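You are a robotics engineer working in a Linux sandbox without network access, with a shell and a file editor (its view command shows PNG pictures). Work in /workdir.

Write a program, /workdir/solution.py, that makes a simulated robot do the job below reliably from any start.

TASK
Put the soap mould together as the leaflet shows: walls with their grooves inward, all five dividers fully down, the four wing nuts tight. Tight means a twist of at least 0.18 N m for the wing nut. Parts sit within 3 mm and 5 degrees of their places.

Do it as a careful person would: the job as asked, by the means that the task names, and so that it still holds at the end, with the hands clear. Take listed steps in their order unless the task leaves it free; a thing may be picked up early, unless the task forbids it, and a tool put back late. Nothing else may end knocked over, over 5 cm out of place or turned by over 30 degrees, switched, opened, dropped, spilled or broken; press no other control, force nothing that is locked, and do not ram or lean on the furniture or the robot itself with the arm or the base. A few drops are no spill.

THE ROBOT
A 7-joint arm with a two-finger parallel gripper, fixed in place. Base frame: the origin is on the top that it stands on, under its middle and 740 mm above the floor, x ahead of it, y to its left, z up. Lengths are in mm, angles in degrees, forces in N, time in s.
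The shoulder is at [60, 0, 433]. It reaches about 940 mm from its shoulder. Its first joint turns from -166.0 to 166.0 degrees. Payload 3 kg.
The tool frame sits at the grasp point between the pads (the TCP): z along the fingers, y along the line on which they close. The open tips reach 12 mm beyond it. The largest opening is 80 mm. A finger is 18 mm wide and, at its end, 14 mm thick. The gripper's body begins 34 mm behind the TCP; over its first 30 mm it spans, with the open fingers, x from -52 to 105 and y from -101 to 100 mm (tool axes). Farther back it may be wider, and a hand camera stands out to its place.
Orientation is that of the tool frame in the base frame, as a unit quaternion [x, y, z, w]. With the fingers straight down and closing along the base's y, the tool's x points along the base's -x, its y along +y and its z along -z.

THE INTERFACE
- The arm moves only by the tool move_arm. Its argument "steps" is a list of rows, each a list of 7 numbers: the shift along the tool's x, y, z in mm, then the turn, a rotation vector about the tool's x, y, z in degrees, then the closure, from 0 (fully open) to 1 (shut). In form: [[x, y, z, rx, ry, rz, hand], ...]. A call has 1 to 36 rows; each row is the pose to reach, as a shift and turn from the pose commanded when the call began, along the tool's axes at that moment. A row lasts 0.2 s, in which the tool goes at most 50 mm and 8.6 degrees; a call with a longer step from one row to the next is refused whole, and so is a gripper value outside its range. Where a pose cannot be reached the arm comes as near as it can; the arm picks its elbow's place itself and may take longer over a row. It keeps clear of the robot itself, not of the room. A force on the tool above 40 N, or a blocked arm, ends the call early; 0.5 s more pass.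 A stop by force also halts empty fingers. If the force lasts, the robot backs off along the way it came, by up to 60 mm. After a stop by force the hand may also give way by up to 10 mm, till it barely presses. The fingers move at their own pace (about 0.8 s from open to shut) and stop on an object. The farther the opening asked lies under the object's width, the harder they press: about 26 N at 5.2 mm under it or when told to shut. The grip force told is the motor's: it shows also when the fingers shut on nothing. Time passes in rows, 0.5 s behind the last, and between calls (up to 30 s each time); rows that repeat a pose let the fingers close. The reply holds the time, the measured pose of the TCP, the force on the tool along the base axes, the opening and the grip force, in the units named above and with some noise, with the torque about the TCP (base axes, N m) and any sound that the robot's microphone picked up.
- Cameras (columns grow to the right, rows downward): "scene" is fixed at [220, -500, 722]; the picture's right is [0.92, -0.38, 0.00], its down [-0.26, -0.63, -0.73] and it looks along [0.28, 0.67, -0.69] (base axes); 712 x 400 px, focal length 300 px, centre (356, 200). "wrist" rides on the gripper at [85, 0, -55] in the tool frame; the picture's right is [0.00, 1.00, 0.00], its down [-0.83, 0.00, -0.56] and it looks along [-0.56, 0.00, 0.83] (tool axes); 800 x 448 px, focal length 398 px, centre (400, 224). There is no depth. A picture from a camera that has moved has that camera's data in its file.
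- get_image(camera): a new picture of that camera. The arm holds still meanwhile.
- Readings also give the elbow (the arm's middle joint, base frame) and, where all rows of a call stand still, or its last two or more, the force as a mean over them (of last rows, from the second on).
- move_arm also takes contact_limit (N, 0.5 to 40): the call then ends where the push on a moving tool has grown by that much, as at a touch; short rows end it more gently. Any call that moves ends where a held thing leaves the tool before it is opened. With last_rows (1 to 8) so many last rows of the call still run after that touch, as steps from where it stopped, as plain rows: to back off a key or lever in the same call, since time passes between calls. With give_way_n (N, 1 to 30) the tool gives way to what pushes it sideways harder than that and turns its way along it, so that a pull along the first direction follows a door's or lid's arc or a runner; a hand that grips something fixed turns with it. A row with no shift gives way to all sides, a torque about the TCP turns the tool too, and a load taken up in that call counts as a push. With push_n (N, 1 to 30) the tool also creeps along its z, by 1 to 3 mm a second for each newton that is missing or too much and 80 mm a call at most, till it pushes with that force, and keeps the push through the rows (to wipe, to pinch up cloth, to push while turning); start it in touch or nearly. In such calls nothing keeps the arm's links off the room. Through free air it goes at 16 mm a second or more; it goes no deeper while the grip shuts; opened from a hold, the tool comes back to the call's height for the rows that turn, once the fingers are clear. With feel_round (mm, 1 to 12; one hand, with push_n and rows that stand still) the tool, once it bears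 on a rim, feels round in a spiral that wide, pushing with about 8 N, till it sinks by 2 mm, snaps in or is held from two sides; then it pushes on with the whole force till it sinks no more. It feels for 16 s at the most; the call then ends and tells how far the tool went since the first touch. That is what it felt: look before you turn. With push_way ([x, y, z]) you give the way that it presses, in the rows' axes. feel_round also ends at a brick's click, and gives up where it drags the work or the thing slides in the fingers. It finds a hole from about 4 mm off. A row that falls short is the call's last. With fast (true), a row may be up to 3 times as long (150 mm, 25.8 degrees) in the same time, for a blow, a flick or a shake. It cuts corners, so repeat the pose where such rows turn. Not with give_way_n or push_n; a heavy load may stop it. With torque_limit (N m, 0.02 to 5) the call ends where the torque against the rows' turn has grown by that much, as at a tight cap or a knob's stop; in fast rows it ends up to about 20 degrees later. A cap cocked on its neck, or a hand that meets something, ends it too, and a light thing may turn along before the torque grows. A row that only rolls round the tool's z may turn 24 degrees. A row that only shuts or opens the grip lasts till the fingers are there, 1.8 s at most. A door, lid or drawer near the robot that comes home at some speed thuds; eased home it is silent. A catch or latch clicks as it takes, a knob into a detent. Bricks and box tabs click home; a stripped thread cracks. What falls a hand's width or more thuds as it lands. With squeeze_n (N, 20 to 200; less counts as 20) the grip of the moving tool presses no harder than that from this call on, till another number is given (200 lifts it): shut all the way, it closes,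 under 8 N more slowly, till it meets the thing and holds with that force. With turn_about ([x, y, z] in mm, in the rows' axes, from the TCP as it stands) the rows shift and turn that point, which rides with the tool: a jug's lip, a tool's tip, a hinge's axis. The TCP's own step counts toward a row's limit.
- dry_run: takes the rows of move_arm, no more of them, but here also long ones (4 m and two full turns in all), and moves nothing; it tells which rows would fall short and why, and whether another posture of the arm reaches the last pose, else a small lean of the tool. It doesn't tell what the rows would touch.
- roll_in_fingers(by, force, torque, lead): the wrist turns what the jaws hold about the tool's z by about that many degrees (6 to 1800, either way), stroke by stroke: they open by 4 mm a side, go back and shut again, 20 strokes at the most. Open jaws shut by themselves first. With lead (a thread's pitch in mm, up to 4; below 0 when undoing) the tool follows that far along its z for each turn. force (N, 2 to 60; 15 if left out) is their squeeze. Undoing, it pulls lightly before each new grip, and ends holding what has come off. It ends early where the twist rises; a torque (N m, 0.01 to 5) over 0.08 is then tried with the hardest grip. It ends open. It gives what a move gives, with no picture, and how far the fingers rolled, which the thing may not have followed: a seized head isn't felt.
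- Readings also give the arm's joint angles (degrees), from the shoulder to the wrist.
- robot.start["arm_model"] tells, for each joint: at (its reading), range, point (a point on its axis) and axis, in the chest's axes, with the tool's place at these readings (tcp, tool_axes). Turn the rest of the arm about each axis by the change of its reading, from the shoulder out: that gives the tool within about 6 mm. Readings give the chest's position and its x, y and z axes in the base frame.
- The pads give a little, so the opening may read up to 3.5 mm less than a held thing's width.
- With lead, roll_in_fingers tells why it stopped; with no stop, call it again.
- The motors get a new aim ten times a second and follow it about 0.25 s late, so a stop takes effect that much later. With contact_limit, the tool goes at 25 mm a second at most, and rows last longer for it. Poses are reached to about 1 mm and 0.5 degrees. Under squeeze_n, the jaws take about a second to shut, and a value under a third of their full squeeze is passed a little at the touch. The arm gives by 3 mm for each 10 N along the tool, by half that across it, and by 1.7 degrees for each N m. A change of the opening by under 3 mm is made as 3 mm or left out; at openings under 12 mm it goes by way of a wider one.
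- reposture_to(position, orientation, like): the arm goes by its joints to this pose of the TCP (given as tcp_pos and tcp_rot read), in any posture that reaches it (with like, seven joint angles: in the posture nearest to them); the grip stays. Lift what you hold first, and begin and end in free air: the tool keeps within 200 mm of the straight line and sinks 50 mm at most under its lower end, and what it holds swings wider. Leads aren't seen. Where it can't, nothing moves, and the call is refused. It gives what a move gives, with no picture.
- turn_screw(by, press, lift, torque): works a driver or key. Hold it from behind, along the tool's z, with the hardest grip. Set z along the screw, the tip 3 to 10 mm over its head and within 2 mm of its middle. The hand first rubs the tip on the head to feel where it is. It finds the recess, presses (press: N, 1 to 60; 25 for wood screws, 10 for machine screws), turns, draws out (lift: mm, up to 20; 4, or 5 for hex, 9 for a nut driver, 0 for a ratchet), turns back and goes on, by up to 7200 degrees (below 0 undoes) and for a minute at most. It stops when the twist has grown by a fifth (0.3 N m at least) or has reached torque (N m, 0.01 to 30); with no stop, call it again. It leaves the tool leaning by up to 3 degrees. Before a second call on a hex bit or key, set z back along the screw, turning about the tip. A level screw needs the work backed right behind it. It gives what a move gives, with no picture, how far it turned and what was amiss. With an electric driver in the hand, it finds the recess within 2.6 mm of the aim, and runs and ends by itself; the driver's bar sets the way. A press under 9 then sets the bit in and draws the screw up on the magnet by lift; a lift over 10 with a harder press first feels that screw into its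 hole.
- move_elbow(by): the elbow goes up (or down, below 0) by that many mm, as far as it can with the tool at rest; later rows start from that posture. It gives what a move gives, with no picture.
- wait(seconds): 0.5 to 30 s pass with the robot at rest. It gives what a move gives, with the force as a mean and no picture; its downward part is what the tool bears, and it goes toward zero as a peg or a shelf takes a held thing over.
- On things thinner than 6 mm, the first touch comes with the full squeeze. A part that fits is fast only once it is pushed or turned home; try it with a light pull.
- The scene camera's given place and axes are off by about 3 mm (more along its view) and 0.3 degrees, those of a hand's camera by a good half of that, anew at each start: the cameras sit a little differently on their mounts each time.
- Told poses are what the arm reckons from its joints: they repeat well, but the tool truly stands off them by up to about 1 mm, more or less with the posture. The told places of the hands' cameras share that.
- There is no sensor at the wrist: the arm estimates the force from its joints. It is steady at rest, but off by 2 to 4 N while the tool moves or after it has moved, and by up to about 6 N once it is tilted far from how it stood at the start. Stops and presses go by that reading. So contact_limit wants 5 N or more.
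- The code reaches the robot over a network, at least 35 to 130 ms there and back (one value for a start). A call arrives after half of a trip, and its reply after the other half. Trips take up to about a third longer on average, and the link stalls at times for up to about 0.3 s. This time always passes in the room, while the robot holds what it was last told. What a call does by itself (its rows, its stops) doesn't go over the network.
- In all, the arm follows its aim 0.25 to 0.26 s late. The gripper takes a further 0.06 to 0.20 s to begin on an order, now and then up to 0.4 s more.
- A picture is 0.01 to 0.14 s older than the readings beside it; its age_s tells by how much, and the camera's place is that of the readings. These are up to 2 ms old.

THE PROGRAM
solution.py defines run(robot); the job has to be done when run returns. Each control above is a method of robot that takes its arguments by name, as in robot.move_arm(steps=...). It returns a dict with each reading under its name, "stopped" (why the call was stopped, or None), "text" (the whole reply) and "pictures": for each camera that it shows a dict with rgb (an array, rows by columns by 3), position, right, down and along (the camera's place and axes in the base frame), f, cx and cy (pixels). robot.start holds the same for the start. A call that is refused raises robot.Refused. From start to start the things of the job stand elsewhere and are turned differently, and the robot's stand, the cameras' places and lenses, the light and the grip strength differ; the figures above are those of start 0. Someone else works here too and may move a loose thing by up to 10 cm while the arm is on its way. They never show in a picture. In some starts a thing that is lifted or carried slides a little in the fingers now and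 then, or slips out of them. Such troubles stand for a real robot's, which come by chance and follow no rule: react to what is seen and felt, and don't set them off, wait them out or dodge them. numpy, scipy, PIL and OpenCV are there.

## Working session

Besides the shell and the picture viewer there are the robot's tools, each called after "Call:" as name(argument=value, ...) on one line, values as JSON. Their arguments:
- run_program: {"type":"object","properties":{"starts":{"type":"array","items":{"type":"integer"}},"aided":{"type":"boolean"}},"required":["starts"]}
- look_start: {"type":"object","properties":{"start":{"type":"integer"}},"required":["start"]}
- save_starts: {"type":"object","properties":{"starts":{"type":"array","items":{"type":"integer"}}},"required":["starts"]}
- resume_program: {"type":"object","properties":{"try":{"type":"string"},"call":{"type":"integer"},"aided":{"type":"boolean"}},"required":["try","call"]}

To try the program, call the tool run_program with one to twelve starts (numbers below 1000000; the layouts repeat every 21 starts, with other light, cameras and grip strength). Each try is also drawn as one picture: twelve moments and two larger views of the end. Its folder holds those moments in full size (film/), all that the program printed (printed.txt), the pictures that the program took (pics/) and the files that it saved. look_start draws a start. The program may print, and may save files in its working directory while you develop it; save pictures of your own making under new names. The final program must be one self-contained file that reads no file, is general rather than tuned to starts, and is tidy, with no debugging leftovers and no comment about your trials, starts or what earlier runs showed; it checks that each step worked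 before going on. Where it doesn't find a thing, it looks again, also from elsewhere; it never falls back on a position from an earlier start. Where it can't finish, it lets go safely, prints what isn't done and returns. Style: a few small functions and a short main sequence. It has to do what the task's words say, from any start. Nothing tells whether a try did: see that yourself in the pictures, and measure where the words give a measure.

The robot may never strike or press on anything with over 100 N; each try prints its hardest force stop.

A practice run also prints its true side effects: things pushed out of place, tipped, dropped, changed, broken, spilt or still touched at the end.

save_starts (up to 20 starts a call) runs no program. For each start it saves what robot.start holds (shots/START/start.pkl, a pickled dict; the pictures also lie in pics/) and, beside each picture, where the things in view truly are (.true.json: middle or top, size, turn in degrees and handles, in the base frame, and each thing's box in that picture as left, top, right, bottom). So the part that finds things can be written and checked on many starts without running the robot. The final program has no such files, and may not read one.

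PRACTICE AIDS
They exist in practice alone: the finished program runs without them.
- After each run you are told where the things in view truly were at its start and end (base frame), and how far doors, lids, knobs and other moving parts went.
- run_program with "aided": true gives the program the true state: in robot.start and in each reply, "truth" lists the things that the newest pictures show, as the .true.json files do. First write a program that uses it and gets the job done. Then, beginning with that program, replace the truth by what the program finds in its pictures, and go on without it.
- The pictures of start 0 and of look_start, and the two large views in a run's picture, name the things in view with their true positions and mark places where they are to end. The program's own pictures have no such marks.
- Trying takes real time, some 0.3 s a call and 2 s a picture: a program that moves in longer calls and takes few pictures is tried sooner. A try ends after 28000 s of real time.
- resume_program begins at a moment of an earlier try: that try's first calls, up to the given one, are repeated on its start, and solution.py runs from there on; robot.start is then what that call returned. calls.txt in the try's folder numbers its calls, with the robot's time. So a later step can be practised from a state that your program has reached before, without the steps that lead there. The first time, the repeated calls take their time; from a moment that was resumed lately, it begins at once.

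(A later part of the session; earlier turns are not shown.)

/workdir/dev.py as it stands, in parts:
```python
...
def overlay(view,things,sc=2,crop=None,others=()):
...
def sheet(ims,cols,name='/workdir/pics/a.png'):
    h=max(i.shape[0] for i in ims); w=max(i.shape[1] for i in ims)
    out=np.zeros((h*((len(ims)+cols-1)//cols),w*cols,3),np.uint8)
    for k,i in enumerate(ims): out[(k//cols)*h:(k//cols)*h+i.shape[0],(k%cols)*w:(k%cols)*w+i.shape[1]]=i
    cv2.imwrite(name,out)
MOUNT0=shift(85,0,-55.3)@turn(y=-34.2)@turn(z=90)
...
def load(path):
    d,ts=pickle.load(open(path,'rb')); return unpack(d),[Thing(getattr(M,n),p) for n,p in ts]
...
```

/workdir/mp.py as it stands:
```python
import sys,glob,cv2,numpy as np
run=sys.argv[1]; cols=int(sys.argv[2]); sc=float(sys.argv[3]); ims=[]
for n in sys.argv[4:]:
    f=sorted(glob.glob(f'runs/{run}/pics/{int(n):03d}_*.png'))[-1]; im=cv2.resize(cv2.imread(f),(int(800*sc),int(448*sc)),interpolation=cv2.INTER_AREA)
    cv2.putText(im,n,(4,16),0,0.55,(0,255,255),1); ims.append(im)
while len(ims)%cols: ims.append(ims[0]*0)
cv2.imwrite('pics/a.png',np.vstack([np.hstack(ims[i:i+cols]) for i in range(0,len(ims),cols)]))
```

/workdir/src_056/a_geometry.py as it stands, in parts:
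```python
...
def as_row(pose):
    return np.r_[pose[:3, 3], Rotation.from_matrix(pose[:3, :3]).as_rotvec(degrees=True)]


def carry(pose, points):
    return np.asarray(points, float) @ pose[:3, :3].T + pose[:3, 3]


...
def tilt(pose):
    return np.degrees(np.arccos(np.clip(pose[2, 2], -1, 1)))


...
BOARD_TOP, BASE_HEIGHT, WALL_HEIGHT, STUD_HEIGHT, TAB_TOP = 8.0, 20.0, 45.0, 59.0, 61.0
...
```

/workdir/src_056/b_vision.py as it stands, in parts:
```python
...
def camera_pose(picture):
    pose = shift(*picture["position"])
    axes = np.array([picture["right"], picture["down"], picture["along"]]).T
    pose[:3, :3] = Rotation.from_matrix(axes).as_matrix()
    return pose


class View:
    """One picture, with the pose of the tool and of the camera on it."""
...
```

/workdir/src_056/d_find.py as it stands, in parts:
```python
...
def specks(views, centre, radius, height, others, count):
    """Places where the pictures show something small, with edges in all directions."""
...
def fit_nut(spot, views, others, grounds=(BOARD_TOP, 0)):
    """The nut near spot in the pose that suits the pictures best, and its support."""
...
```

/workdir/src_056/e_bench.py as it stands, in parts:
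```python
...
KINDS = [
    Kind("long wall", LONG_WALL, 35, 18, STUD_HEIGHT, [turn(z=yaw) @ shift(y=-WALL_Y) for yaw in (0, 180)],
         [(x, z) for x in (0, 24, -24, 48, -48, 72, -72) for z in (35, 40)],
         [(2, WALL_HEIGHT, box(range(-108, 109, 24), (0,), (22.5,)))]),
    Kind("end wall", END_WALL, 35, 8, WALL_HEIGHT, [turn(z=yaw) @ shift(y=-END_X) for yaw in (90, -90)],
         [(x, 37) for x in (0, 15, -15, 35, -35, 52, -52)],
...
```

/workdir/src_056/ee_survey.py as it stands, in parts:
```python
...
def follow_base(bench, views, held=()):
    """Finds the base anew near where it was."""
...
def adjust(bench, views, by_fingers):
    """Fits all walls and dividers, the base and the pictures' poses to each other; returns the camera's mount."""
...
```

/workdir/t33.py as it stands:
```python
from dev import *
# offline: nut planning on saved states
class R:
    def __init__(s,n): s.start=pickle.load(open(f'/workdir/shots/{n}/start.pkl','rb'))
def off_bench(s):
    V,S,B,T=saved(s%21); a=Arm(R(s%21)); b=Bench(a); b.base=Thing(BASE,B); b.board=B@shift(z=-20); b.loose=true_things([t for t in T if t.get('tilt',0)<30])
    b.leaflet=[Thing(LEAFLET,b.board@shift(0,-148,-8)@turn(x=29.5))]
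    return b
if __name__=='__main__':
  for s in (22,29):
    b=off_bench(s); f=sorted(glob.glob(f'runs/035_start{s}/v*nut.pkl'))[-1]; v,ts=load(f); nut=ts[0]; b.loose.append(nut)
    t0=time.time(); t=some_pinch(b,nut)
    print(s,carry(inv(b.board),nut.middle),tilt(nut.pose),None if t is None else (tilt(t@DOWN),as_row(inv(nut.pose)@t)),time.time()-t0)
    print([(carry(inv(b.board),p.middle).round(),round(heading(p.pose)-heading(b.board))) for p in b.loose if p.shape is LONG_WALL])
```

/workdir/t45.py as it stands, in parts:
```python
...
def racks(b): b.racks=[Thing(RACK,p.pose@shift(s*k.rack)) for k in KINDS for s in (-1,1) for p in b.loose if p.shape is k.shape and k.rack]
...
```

View /workdir/pics/a.png

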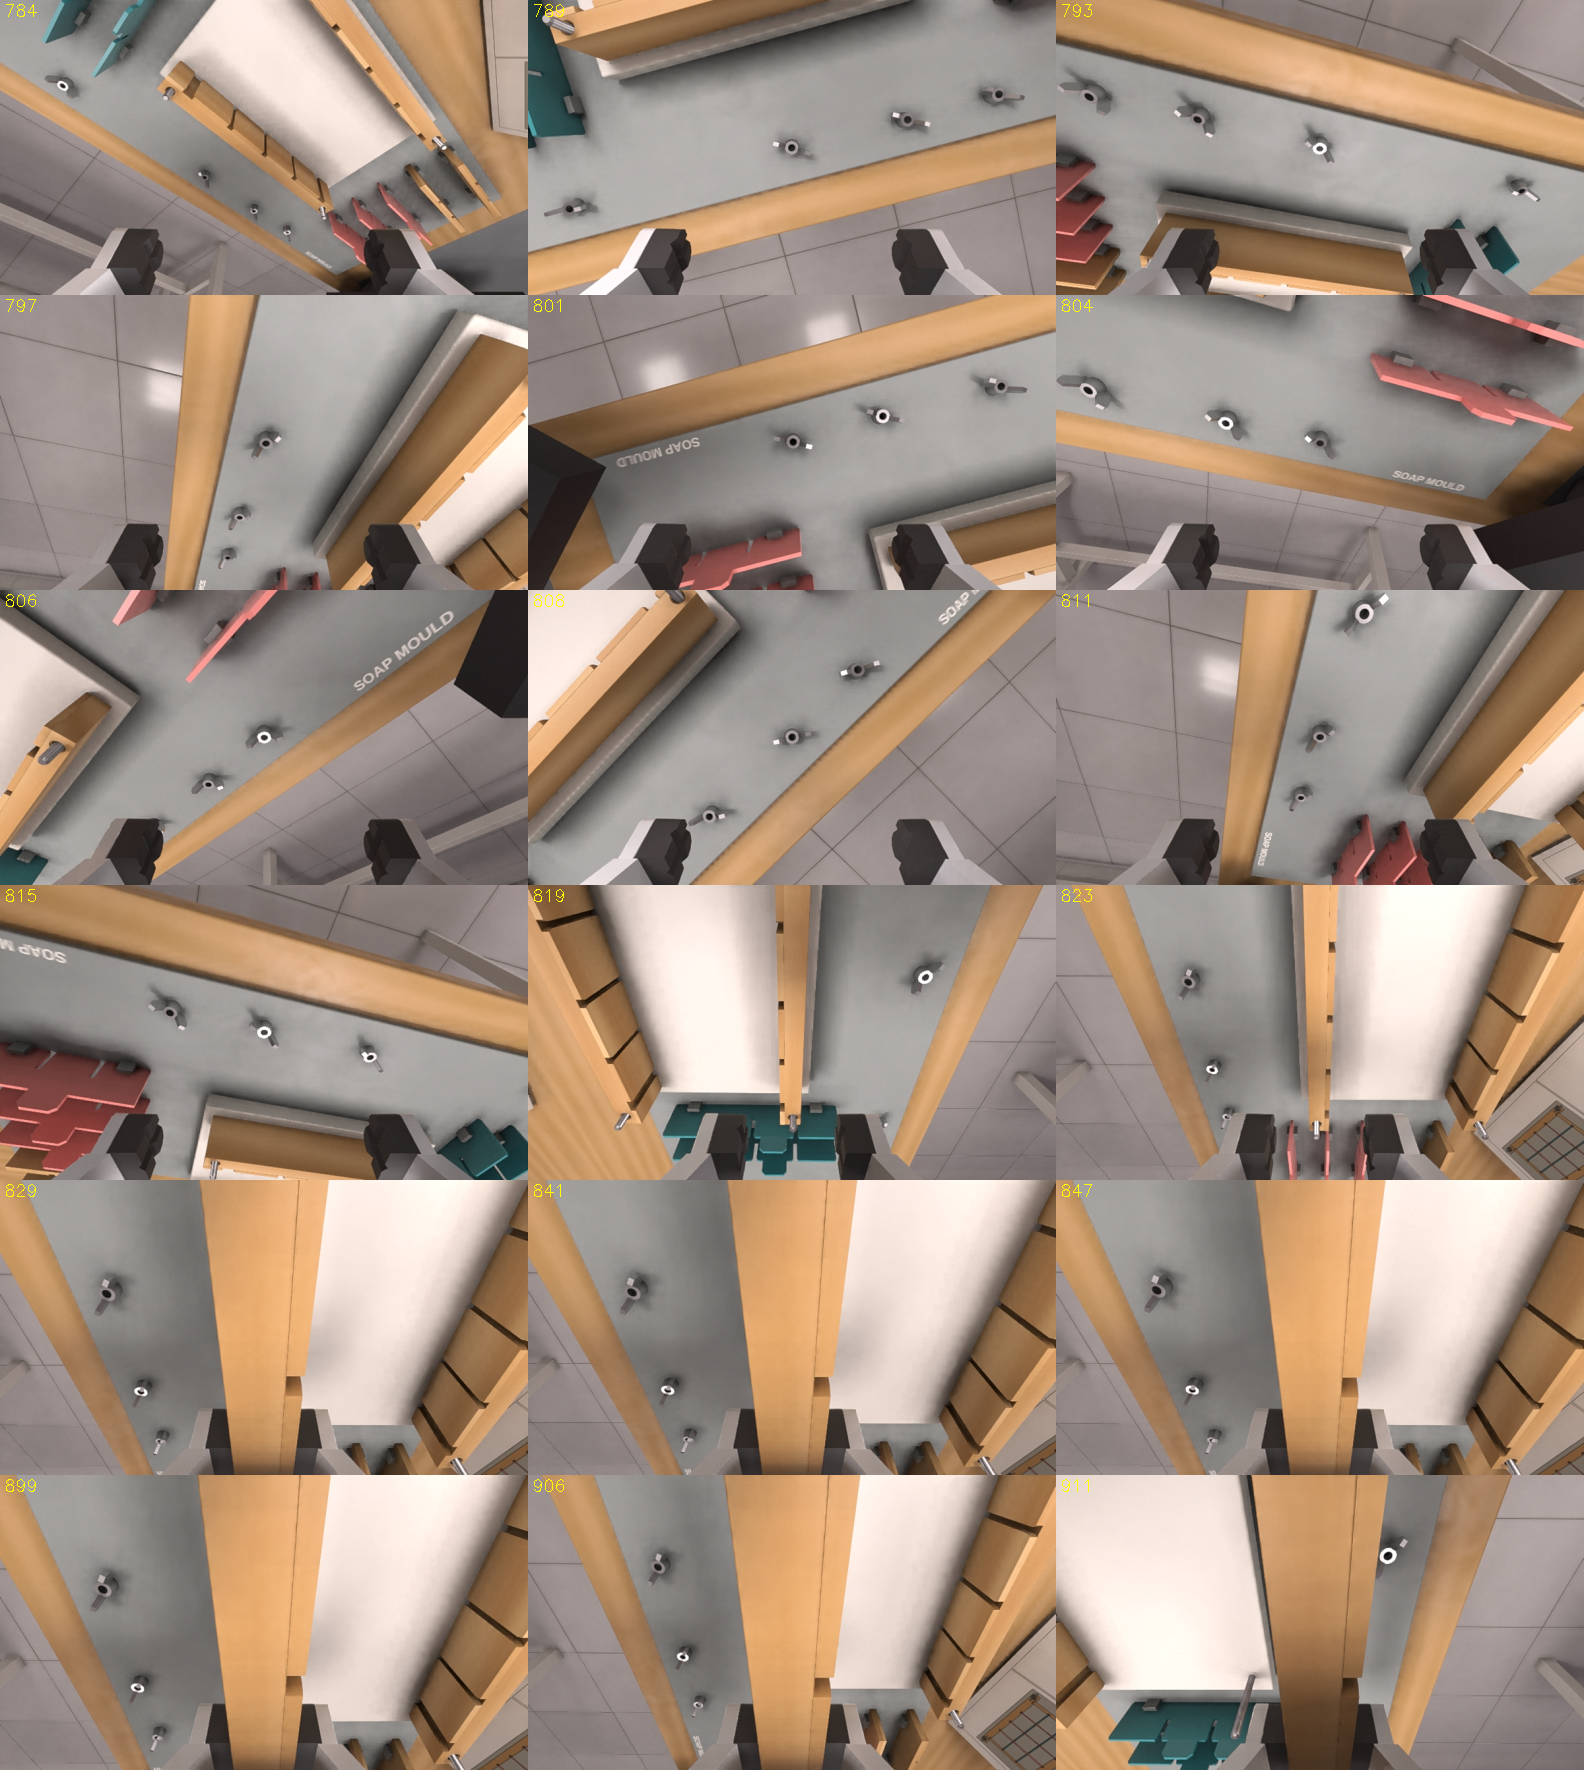

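```bash
cd /workdir; python mp.py 056_start105 4 0.5 648 652 655 658 663 671 673 675 677 679 682 684 686 689 692 695 698 701 706 709 711 715 719 723 726 729 733 737; sed -n '605,640p' runs/056_start105/calls.txt | tr '\n' ';'
```

```text
605 1187.3 s move_arm;606 1188.9 s move_arm;607 1190.0 s move_elbow;608 1190.9 s move_arm;609 1191.0 s get_image;610 1193.4 s move_arm;611 1195.0 s move_arm;612 1196.0 s move_arm;613 1197.3 s move_arm;614 1198.9 s move_arm;615 1200.5 s move_arm;616 1203.2 s move_arm;617 1203.3 s get_image;618 1205.1 s move_arm;619 1205.1 s get_image;620 1206.9 s move_arm;621 1207.0 s get_image;622 1208.3 s move_arm;623 1208.4 s get_image;624 1210.2 s move_arm;625 1210.2 s get_image;626 1214.8 s move_arm;627 1217.6 s move_arm;628 1217.7 s get_image;629 1221.5 s move_arm;630 1221.5 s get_image;631 1223.3 s move_arm;632 1223.3 s get_image;633 1227.9 s move_arm;634 1229.3 s move_arm;635 1229.3 s get_image;636 1261.7 s move_arm;637 1261.7 s get_image;638 1266.5 s move_arm;639 1267.7 s move_arm;640 1267.7 s get_image;
```

View /workdir/pics/a.png

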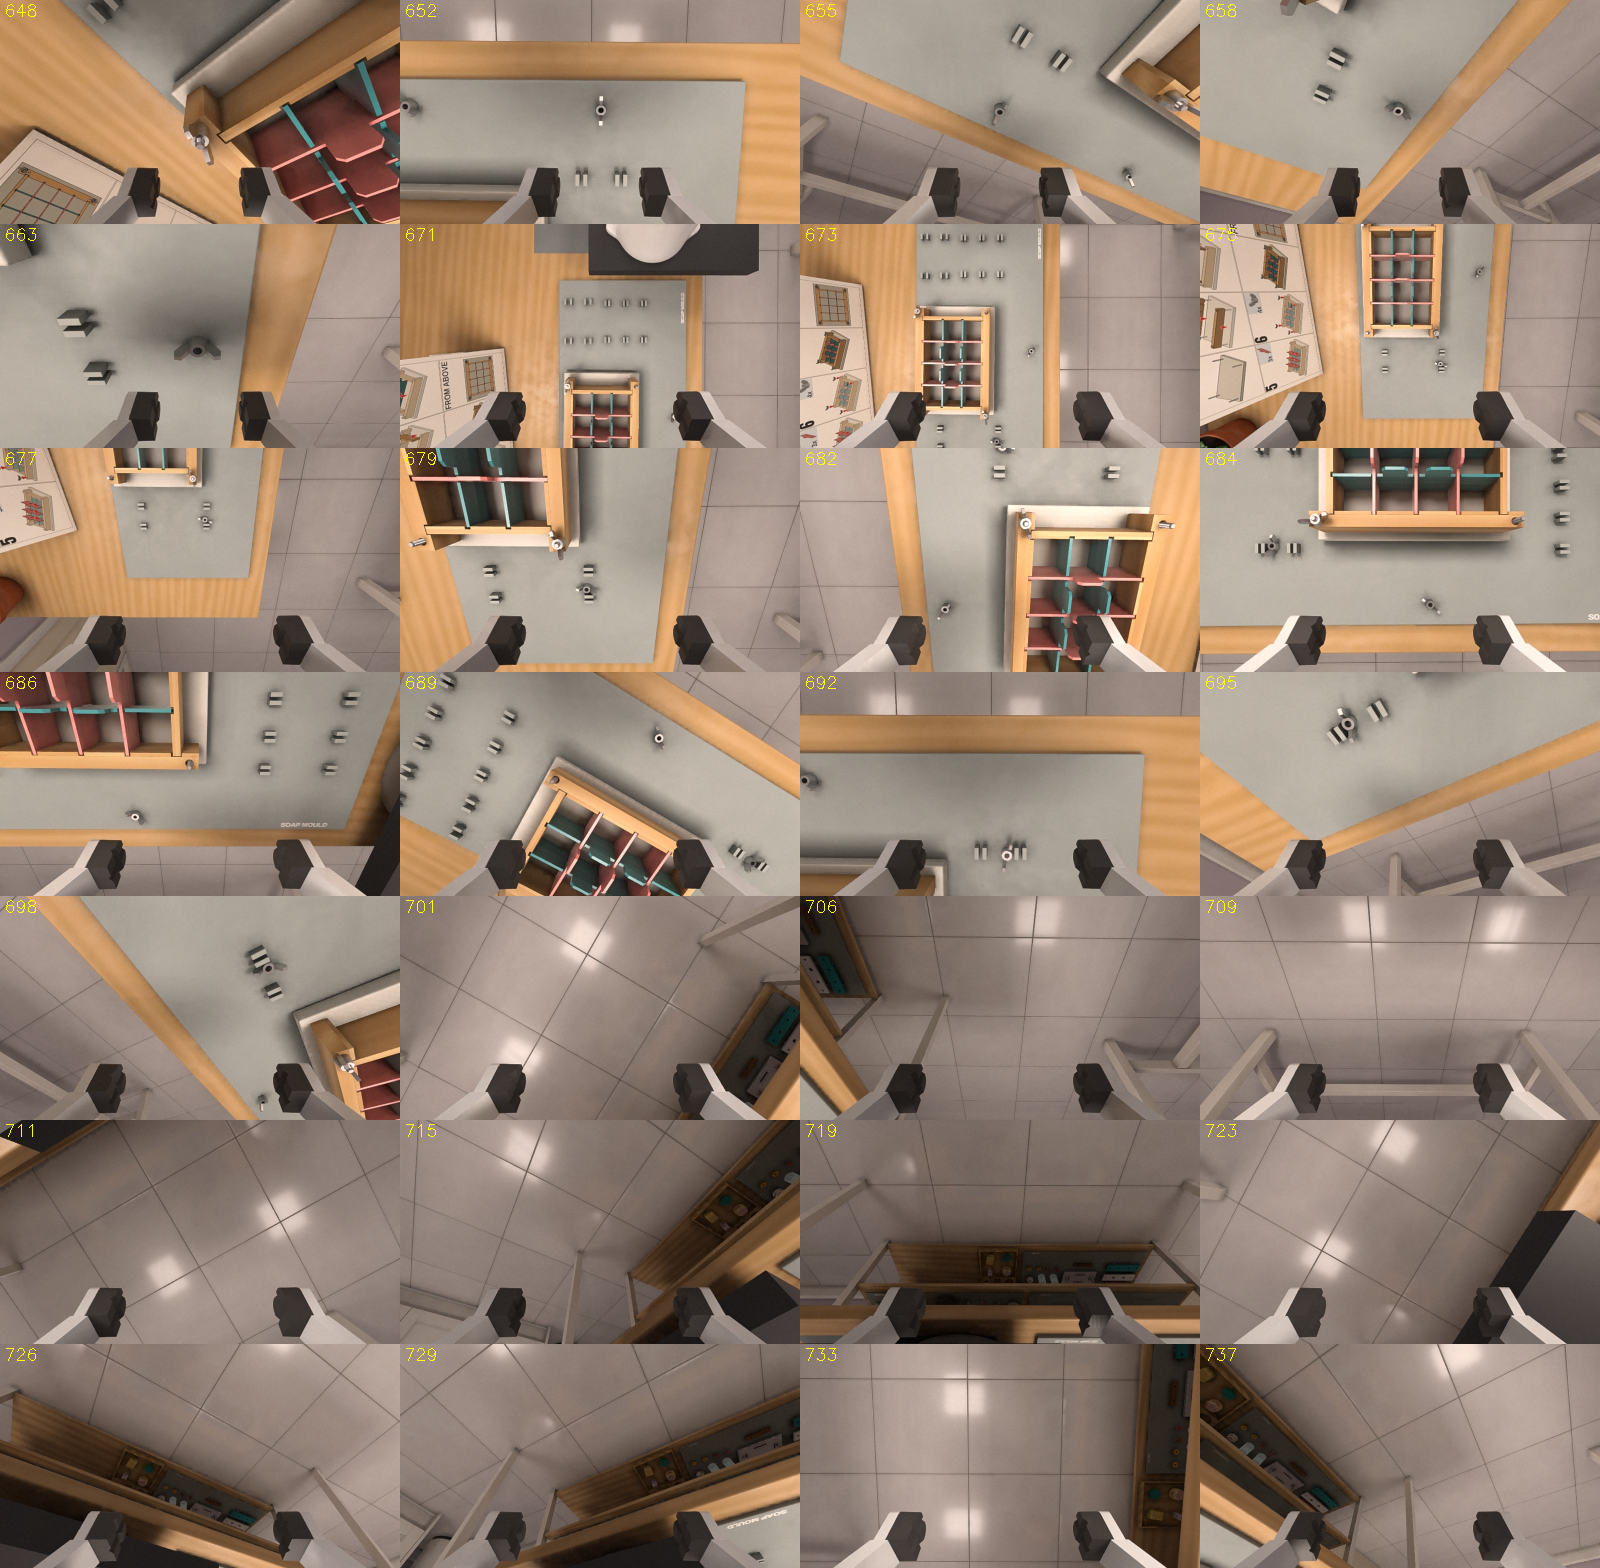

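```bash
cd /workdir; sed -n 1,175p src/d_find.py
```

```text
# ---------------------------------------------------------------- finding things

def plan_views(views, centre, radius, height, cell, others=()):
    """A grid on a level round centre, and each view's colours there with where they are valid."""
    steps = np.arange(-radius, radius, cell)
    grid = np.stack([*np.meshgrid(centre[0] + steps, centre[1] + steps), np.full((len(steps),) * 2, height)], -1)
    maps = []
    for view in views:
        pixels = view.project(grid).clip(-50, 5000)
        valid = view.inside(pixels) & (view.sample(pixels, view.unhidden(others)) > 0.9)
        maps.append((view.sample(pixels, view.light) ** (1 / GAMMA), valid))
    return grid, maps


def edge_field(colours, faint=0.02):
    """Edges as complex numbers: the angle is twice the normal's, the size goes up to 1."""
    light = np.log(colours + 20)
    slope = (cv2.Sobel(light, -1, 1, 0) + 1j * cv2.Sobel(light, -1, 0, 1)) / 8
    return np.square(slope).sum(2) / (np.square(abs(slope)).sum(2) + 3 * faint ** 2)


def likeness(colours, hue):
    """How clearly colours have this hue (0 to 1); no hue means any colour."""
    if hue is None:
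        return np.ones(colours.shape[:-1])
    chroma = colours @ np.exp(2j * np.pi * np.arange(3) / 3) / (colours.max(-1) + 10)
    return ((abs(chroma) - 0.15) / 0.1).clip(0, 1) * ((26 - abs(wrap(np.angle(chroma, deg=True) - hue))) / 8).clip(0, 1)


def peaks(image, apart, count):
    """The places of the highest local peaks."""
    found = np.argwhere((image >= ndimage.maximum_filter(image, 2 * apart + 1)) & (image > 0.01))
    return sorted(map(tuple, found), key=lambda at: -image[at])[:count]


def outline_matches(shape, rest, hue, views, centre, radius, count, cell=2.0):
    """Poses, turned from rest about the vertical, at which the shape's top outline best matches the pictures."""
    points, tangents = carry(rest, shape.points), shape.tangents @ rest[:3, :3].T
    level = abs(tangents[:, 2]) < 0.1
    heights = points[level, 2].round()
    height = max(set(heights), key=lambda h: (heights == h).sum() + 2 * (h - heights.min()))
    top, middle = level & (abs(points[:, 2] - height) < 1), carry(rest, shape.middle)
    spots, normals = (points[top, :2] - middle[:2]) @ (1, 1j) / cell, tangents[top, :2] @ (1j, -1)
    half = fft.next_fast_len(int(radius / cell + abs(spots).max()))
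    grid, maps = plan_views(views, centre, half * cell, height, cell)
    field = sum(edge_field(colours) * ndimage.maximum_filter(likeness(colours, hue), 3) * valid for colours, valid in maps)
    field = ndimage.gaussian_filter(field / (sum(valid for _, valid in maps) + 0.3), 0.8)
    spectrum, best, yaws = fft.fft2(field.astype(np.complex64)), np.zeros(field.shape), np.zeros(field.shape)
    for yaw in range(0, 180, 2):
        spin, kernel = np.exp(1j * np.radians(yaw)), np.zeros(field.shape, np.complex64)
        at = np.round(spots * spin)
        np.add.at(kernel, (at.imag.astype(int), at.real.astype(int)), np.square(normals * spin) / len(at))
        score = fft.ifft2(spectrum * fft.fft2(kernel).conj()).real
        yaws[score > best], best = yaw, np.maximum(score, best)
    best[norm(grid[..., :2] - centre[:2], axis=2) > radius] = 0
    return [shift(*grid[at][:2]) @ turn(z=yaws[at]) @ shift(*-middle[:2]) @ rest for at in peaks(best, 3, count)]


def candidates(shape, rests, hue, views, centre, radius, count, others=(), slack=(5, 5, 4, 4, 4, 4), flips=(0,)):
    """Things of this shape that the pictures may show, each with its support, the likeliest first."""
    things = [Thing(shape, pose @ turn(z=flip)) for rest in rests
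              for pose in outline_matches(shape, rest, hue, views, centre, radius, count) for flip in flips]
    return ranked(things, views, slack, others, (8, 6, 4, 3, 2, 2, 1.5))


def ranked(guesses, views, slack, others=(), reaches=(6, 4, 3, 2, 1.5, 1.5)):
    """Fits each guess; returns them with their supports, the likeliest first."""
    return sorted([(guess, fit(guess, views, slack, others, reaches)) for guess in guesses], key=lambda pair: -pair[1])


def mean_clue(points, views, maps):
    """For each point the mean of the maps, over the pictures that show it."""
    total = count = 0
    for view, values in zip(views, maps):
        pixels = view.project(points).clip(-50, 5000)
        found = ndimage.map_coordinates(values, pixels.T[::-1], order=0)
        total, count = total + found, count + view.inside(pixels, 0)
    return total / (count + 0.5)


def covering_poses(shape, spots, views, maps):
    """Poses of the shape's middle near the spots at which it covers most of the maps: one for each roll, the best first."""
    random, size = np.random.default_rng(0), np.ptp(shape.corners, axis=0)
    rows = np.c_[random.choice(spots, 20000), random.uniform((0, -15, 0), (180, 15, 360), (20000, 3))]
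    for spread in (8, 6, 4, 3, 2, 1.5, 1, 1):
        turns = Rotation.from_euler("ZYX", rows[:, 3:], degrees=True).as_matrix()
        rows[:, 2] = np.maximum(rows[:, 2], BOARD_TOP - ((shape.corners - shape.middle) @ turns[:, 2].T).min(0))
        points, scores = rows[:, None, :3] + (shape.body - shape.middle) @ turns.transpose(0, 2, 1), 0
        for view, values in zip(views, maps):
            if view.inside(view.project(spots)).any():
                area = abs(np.einsum("nij,ni->nj", turns, unit(view.camera[:3, 3] - rows[:, :3]))) @ (1 / size)
                covered = view.sample(view.project(points).clip(-9, 5000), np.pad(values[1:-1, 1:-1], 1))
                scores = scores + area * covered.mean(1)
        order = np.argsort(-scores)
        groups = [order[rows[order, 5] % 360 // 24 == group][:10] for group in range(15)]
        best = sorted([(scores[group[0]], rows[group[0]]) for group in groups if len(group)], key=lambda pair: -pair[0])
        rows = np.repeat(rows[np.concatenate(groups)], 50, axis=0)
        rows += random.normal(size=rows.shape) * spread * (0.7, 0.7, 0.7, 0.5, 0.5, 1.5)
    return [shift(*row[:3]) @ turn(z=row[3]) @ turn(y=row[4]) @ turn(x=row[5]) for _, row in best]


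def specks(views, centre, radius, height, others, count):
    """Places where the pictures show something small, with edges in all directions."""
    grid, maps = plan_views(views, centre, radius, height, 1.0, others)
    total = 0
    for colours, valid in maps:
        field = edge_field(colours, 0.03) * valid
        total = total + (ndimage.gaussian_filter(abs(field), 6) - abs(ndimage.gaussian_filter(field, 6))) * valid
    score = ndimage.gaussian_filter(total / (sum(valid for _, valid in maps) + 0.3), 2)
    return [(grid[at], score[at]) for at in peaks(score, 12, count)]


def resting(shape, rotation, ground=BOARD_TOP):
    """The shape so turned, lying on the ground with its middle over the origin."""
    middle = carry(rotation, shape.middle)
    return shift(-middle[0], -middle[1], ground - carry(rotation, shape.corners)[:, 2].min()) @ rotation


NUT_RESTS = [turn(x=tilted) @ turn(z=rolled) for tilted, rolled in
             ((0, 0), (99, 0), (117, 0), (94, 17), (94, -17), (142, 0), (142, 31), (142, -31), (178, 0))]


def fit_nut(spot, views, others, grounds=(BOARD_TOP, 0)):
    """The nut near spot in the pose that suits the pictures best, and its support."""
    views = [view for view in views if view.clear(np.array([spot]), others)[0]]
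    views = sorted(views, key=lambda view: norm(view.camera[:3, 3] - spot))[:4]
    if not views:
        return None, 0.0
    scales = [view.focal / norm(view.camera[:3, 3] - spot) for view in views]
    steps = np.arange(-6, 6.1, 1.2)
    offsets = box(steps, steps, grounds)
    fields = [ndimage.gaussian_filter(edge_field(view.rgb, 0.03), 0.8 * scale) * scale for view, scale in zip(views, scales)]
    fields = [np.dstack([field.real, field.imag]).astype(np.float32) for field in fields]
    guesses = []
    for rest, yaw in itertools.product(NUT_RESTS, range(0, 360, 12)):
        pose, scores = shift(*spot[:2]) @ turn(z=yaw) @ resting(NUT, rest, 0), 0
        for view, field in zip(views, fields):
            points, _, normals = (values[::2] for values in view.edges(Thing(NUT, pose), bare=True))
            found = view.sample(view.project(carry(pose, points) + offsets[:, None]), field) @ (1, 1j)
            scores = scores + (found * np.square(normals @ (1, -1j))).real.mean(1)
        guesses += [(scores[at].max(), shift(*offsets[at][scores[at].argmax()]) @ pose)
                    for at in (offsets[:, 2] == ground for ground in grounds)]
    nuts = [Thing(NUT, pose) for _, pose in sorted(guesses, key=lambda guess: -guess[0])[:16]]
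    reaches = np.maximum(np.mean(scales) * np.array([2.5, 2, 1.5, 1, 1, 0, 0]), 1.5)
    return ranked(nuts, views, (3, 3, 3, 15, 15, 15), others, reaches)[0]
```

```bash
cd /workdir; cat src/b_vision.py
```

```text
# ---------------------------------------------------------------- pictures and edge fitting

GAMMA = 2.2


def camera_pose(picture):
    pose = shift(*picture["position"])
    axes = np.array([picture["right"], picture["down"], picture["along"]]).T
    pose[:3, :3] = Rotation.from_matrix(axes).as_matrix()
    return pose


class View:
    """One picture, with the pose of the tool and of the camera on it."""

    def __init__(self, picture, tool, mount, opening):
        self.rgb = picture["rgb"].astype(np.float32)
        self.light = cv2.GaussianBlur(self.rgb ** GAMMA, (0, 0), 0.7)
        self.focal, self.centre = picture["f"], np.array([picture["cx"], picture["cy"]]) - 0.5
        self.size = np.array(self.rgb.shape[1::-1])
        self.tool, self.mount, self.opening = tool, mount, opening

    @property
    def fingers(self):
        sides = () if self.opening is None else (-1, 1)
        return [Thing(FINGERS[side], self.tool @ shift(y=side * self.opening / 2)) for side in sides]

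    @property
    def camera(self):
        return self.tool @ self.mount

    def project(self, points):
        local = carry(inv(self.camera), points)
        depth = np.where(local[..., 2:] > 1, local[..., 2:], 1e-3)
        return self.focal * local[..., :2] / depth + self.centre

    def inside(self, pixels, margin=4):
        return ((pixels > margin) & (pixels < self.size - 1 - margin)).all(-1)

    @staticmethod
    def sample(pixels, image):
        flat = pixels.reshape(len(pixels), -1, 2).astype(np.float32)
        values = cv2.remap(image, flat, None, cv2.INTER_LINEAR, borderMode=cv2.BORDER_REPLICATE)
        return values.reshape(pixels.shape[:-1] + image.shape[2:])

    def unhidden(self, others=(), rim=11):
        """A mask of the picture that is 0 on the fingers and on the other things."""
        mask = np.ones(self.rgb.shape[:2], np.float32)
        for thing in [*self.fingers, *others]:
            for solid in thing.shape.solids:
                corners = self.project(carry(thing.pose, solid)).clip(-9999, 9999)
                cv2.fillConvexPoly(mask, cv2.convexHull(corners.astype(np.int32)), 0)
        return cv2.erode(mask, np.ones((rim, rim)))

    def clear(self, points, others, skin=-1.0):
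        """For each point: is it in the picture, with no finger or other thing before it?"""
        seen = self.inside(self.project(points))
        for other in others:
            if seen.any() and other.may_hide(points[seen], self.camera[:3, 3]):
                back = inv(other.pose)
                seen[seen] = ~other.shape.hides(carry(back, points[seen]), carry(back, self.camera[:3, 3]), skin)
        return seen

    def edges(self, thing, others=(), bare=False):
        """The thing's visible edge points: in its own frame, as pixels, and their normals in the picture."""
        eye = carry(inv(thing.pose), self.camera[:3, 3])
        points, tangents = thing.shape.outline(eye)
        placed = carry(thing.pose, points)
        pixels = self.project(placed)
        along = self.project(carry(thing.pose, points + tangents * 0.1)) - pixels
        seen = ~thing.shape.hides(points, eye) & (norm(np.cross(unit(points - eye), tangents), axis=1) > 0.2)
        if not bare:
            seen[seen] = self.clear(placed[seen], [f for f in self.fingers if f.shape is not thing.shape])
            seen[seen] = self.clear(placed[seen], [other for other in others if other is not thing], skin=0.4)
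        along = unit(along[seen])
        return points[seen], pixels[seen], np.c_[-along[:, 1], along[:, 0]]

    def contrast(self, pixels, normals, reach):
        """Offsets along the normals, how steeply the light changes there, and how clear a step that is (0 to 1)."""
        offsets = np.arange(-reach - 4, reach + 4.1, 0.5)
        tangents = np.c_[normals[:, 1], -normals[:, 0]]
        grid = (pixels[:, None, None] + offsets[None, :, None, None] * normals[:, None, None]
                + np.array([-1.5, 0, 1.5])[None, None, :, None] * tangents[:, None, None])
        light = self.sample(grid, self.light).mean(2)
        colours = light ** (1 / GAMMA)
        slope = colours[:, 2:] - colours[:, :-2]
        sharp = norm(slope[:, 6:-6] - (slope[:, :-12] + slope[:, 12:]) / 2, axis=2)
        step = np.minimum(norm(slope[:, 6:-6], axis=2), sharp)
        level = 1.5 + 0.025 * norm(colours[:, 7:-7], axis=2)
        return offsets[7:-7], norm(light[:, 8:-6] - light[:, 6:-8], axis=2), step ** 2 / (step ** 2 + level ** 2)

    def match(self, pixels, normals, reach):
        """For each edge point the likeliest step in the picture: its offset and its weight."""
        offsets, steep, quality = self.contrast(pixels, normals, reach + 0.5)
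        peak = (steep[:, 1:-1] >= steep[:, :-2]) & (steep[:, 1:-1] > steep[:, 2:])
        worth = peak * quality[:, 1:-1] * np.exp(-(offsets[1:-1] / reach) ** 2)
        rows, best = np.arange(len(pixels)), worth.argmax(1) + 1
        before, at, after = (steep[rows, best + k] for k in (-1, 0, 1))
        fine = (0.25 * (after - before) / np.maximum(2 * at - before - after, 1e-6)).clip(-0.25, 0.25)
        return offsets[best] + fine, quality[rows, best] * peak.any(1)


def slopes(view, pose, points, normals):
    """How far edge points move along their normals for small shifts and turns of their own frame."""
    relative = inv(view.camera) @ pose
    local = carry(relative, points)
    pull = np.c_[normals, -(normals * local[:, :2]).sum(1) / local[:, 2]] * view.focal / local[:, 2:]
    own = pull @ relative[:3, :3]
    return np.c_[own, np.radians(np.cross(points, own))]


def observe(view, thing, others, reach):
    """Edge points with their normals, the offsets to the picture's edges and robust weights."""
    points, pixels, normals = view.edges(thing, others)
    if not len(points):
        return points, normals, np.zeros(0), np.zeros(0)
    offsets, quality = view.match(pixels, normals, reach)
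    return points, normals, offsets, quality / (1 + (offsets / (0.45 * reach)) ** 2)


def fit(thing, views, slack, others=(), reaches=(6, 4, 3, 2, 1.5, 1.5)):
    """Moves the thing onto the pictures' edges; slack is the doubt in its six own coordinates."""
    first, stiffness = thing.pose, 1 / np.square(np.array(slack, float) + 1e-4)
    for reach in reaches:
        matrix, right = np.diag(stiffness), -stiffness * as_row(inv(first) @ thing.pose)
        for view in views:
            points, normals, offsets, weights = observe(view, thing, others, reach)
            rows = slopes(view, thing.pose, points, normals)
            matrix, right = matrix + rows.T @ (rows * weights[:, None]), right + rows.T @ (weights * offsets)
        thing.pose = thing.pose @ twist(np.linalg.solve(matrix, right))
    return support(thing, views, others)


def support(thing, views, others=(), reach=1.5):
    """The share of the thing's visible edges that the pictures bear out."""
    weights = np.concatenate([[]] + [observe(view, thing, others, reach)[3] for view in views])
    return weights.sum() / (len(weights) + 10)


def calibrate(views, things, slacks, by_fingers=False, reaches=(10, 8, 6, 4, 3, 2, 2, 1.5, 1.5)):
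    """Fits the things, the camera's mount and a small error of each view's pose together; returns the mount."""
    doubt = np.r_[3, 3, 3, 0.3, 0.3, 0.3, np.ravel(slacks), np.tile((0.3, 0.3, 0.3, 0.03, 0.03, 0.03), len(views))] + 1e-4
    moved = np.zeros(len(doubt))
    for reach in reaches:
        matrix, right = np.diag(1 / doubt ** 2), -moved / doubt ** 2
        for i, view in enumerate(views, len(things) + 1):
            for j, thing in enumerate(things + view.fingers * by_fingers, 1):
                points, normals, offsets, weights = observe(view, thing, things, reach)
                rows = np.zeros((len(points), len(doubt) // 6, 6))
                movers = [(0, view.camera, -1)] + [(i, view.tool, -1), (j, thing.pose, 1)] * (thing in things)
                for k, frame, sign in movers:
                    rows[:, k] = sign * slopes(view, frame, carry(inv(frame) @ thing.pose, points), normals)
                rows = rows.reshape(len(points), len(doubt))
                matrix, right = matrix + rows.T @ (rows * weights[:, None]), right + rows.T @ (weights * offsets)
        change = np.linalg.solve(matrix, right)
        moved += change
        steps = [twist(row) for row in change.reshape(-1, 6)]
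        for thing, step in zip(things, steps[1:]):
            thing.pose = thing.pose @ step
        for view, step in zip(views, steps[len(things) + 1:]):
            view.tool, view.mount = view.tool @ step, view.mount @ steps[0]
    return views[0].mount
```

```bash
cd /workdir; cat > pv.py <<'EOF'
from t45 import *
np.set_printoptions(precision=2)
def pview(run,n,opening=80):
    f=f'runs/{run}/pics/{n:03d}_wrist'; p=json.load(open(f+'.json')); p['rgb']=cv2.imread(f+'.png')[...,::-1]
    return View(p,camera_pose(p)@inv(MOUNT0),MOUNT0,opening)
def seat_all(b,upto,part=0):
    for k in KINDS[:upto]:
        b.loose=[p for p in b.loose if p.shape is not k.shape]; b.seated+=[(k.shape,q) for q in k.seats]
EOF
cat > t72.py <<'EOF'
from pv import *
run='056_start105'
b=off_bench(105); racks(b); seat_all(b,4); b.loose=[]
V=[pview(run,n) for n in (671,673,675,677,679,682,684,686,689)]
follow_base(b,V); adjust(b,V,False); m=adjust(b,V,True); print(as_row(b.base.pose))
C=[pview(run,n) for n in (692,695,698)]
for v in C: v.mount=m
for others,name in ((b.things+b.leaflet+b.racks,'masked'),(b.things+b.leaflet,'open')):
    print(name)
    for spot,s in specks(V,carry(b.board,(0,80,0)),460,BOARD_TOP+5,others,24):
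        nut,score=fit_nut(spot,V,b.things); n2,s2=fit_nut(spot,V,b.things+b.racks)
        print(carry(inv(b.board),spot).round(),round(s,3),round(score,2),round(s2,2),nut and round(tilt(nut.pose)),round(min(norm(r.middle-spot) for r in b.racks)))
print([carry(inv(b.board),r.middle).round() for r in b.racks])
sheet([overlay(v,b.racks,1.5) for v in (V[4],V[6],C[0],C[1])],2)
pickle.dump((b.base.pose,m),open('t72.pkl','wb'))
EOF
time python t72.py
```

```text
[ 499.85 -101.47   28.     -0.06   -0.01   -0.86]
masked
[-21. 186.   5.] 0.578 0.62 0.62 1 205
[201.  88.   5.] 0.273 0.34 0.33 103 21
[ 27. 505.   5.] 0.268 0.34 0.34 140 430
[-378.  -22.    5.] 0.267 0.42 0.42 91 79
[-154.  506.    5.] 0.264 0.33 0.33 101 404
[-431.  444.    5.] 0.264 0.35 0.35 113 363
[-313.  206.    5.] 0.259 0.36 0.36 136 101
[-432.  401.    5.] 0.259 0.36 0.36 128 323
[-284.  206.    5.] 0.258 0.34 0.34 144 101
[-254.  206.    5.] 0.234 0.29 0.29 141 109
[-427.  -32.    5.] 0.228 0.39 0.39 86 127
[-386.  246.    5.] 0.223 0.25 0.25 78 164
[-355.  213.    5.] 0.219 0.22 0.22 107 120
[-432.  468.    5.] 0.218 0.35 0.35 134 385
[292. 297.   5.] 0.194 0.28 0.28 115 210
[204. 114.   5.] 0.181 0.34 0.35 99 19
[354. 209.   5.] 0.177 0.23 0.23 109 174
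[-415.  252.    5.] 0.175 0.2 0.2 139 186
[-430. -159.    5.] 0.175 0.33 0.33 109 152
[-252.  443.    5.] 0.166 0.22 0.22 93 340
[459. 296.   5.] 0.165 0.31 0.31 115 310
[ 352. -100.    5.] 0.161 0.21 0.21 122 146
[-357.  -96.    5.] 0.154 0.27 0.27 101 59
[290. 471.   5.] 0.15 0.2 0.2 129 377
open
[205.  98.   5.] 0.658 0.61 0.61 0 13
[-21. 186.   5.] 0.578 0.62 0.62 1 205
[170. -35.   5.] 0.495 0.32 0.0 95 7
[-299.  -29.    5.] 0.476 0.37 0.0 94 4
[-294.  109.    5.] 0.465 0.38 0.0 93 7
[-295.   20.    5.] 0.463 0.33 0.0 88 7
[-295.   64.    5.] 0.455 0.36 0.0 96 6
[-204.  108.    5.] 0.451 0.34 0.0 95 6
[-204.   64.    5.] 0.448 0.3 0.0 98 7
[-205.   20.    5.] 0.441 0.33 0.0 92 7
[-203.  -28.    5.] 0.433 0.32 0.0 142 8
[172. 110.   5.] 0.431 0.26 0.26 102 9
[216. -36.   5.] 0.426 0.31 0.0 98 6
[-203.  -77.    5.] 0.422 0.34 0.0 101 8
[-300.  -78.    5.] 0.39 0.43 0.0 101 2
[172.  94.   5.] 0.369 0.29 0.0 114 7
[ 27. 505.   5.] 0.268 0.34 0.34 140 430
[-378.  -22.    5.] 0.267 0.42 0.42 91 79
[-154.  506.    5.] 0.264 0.33 0.33 101 404
[-431.  444.    5.] 0.264 0.35 0.35 113 363
[-313.  206.    5.] 0.259 0.36 0.36 136 101
[-432.  401.    5.] 0.259 0.36 0.36 128 323
[-284.  206.    5.] 0.258 0.34 0.34 144 101
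[-254.  206.    5.] 0.234 0.29 0.29 141 109
[array([-210.,  -32.,    6.]), array([-210.,  -80.,    6.]), array([-300.,  -32.,    6.]), array([-300.,  -80.,    6.]), array([218., 101.,   6.]), array([173., 101.,   6.]), array([218., -41.,   6.]), array([173., -41.,   6.]), array([-210.,   16.,    6.]), array([-210.,   61.,    6.]), array([-210.,  106.,    6.]), array([-300.,   16.,    6.]), array([-300.,   61.,    6.]), array([-300.,  106.,    6.])]
real	2m26.509s
user	2m31.834s
sys	0m0.969s
```

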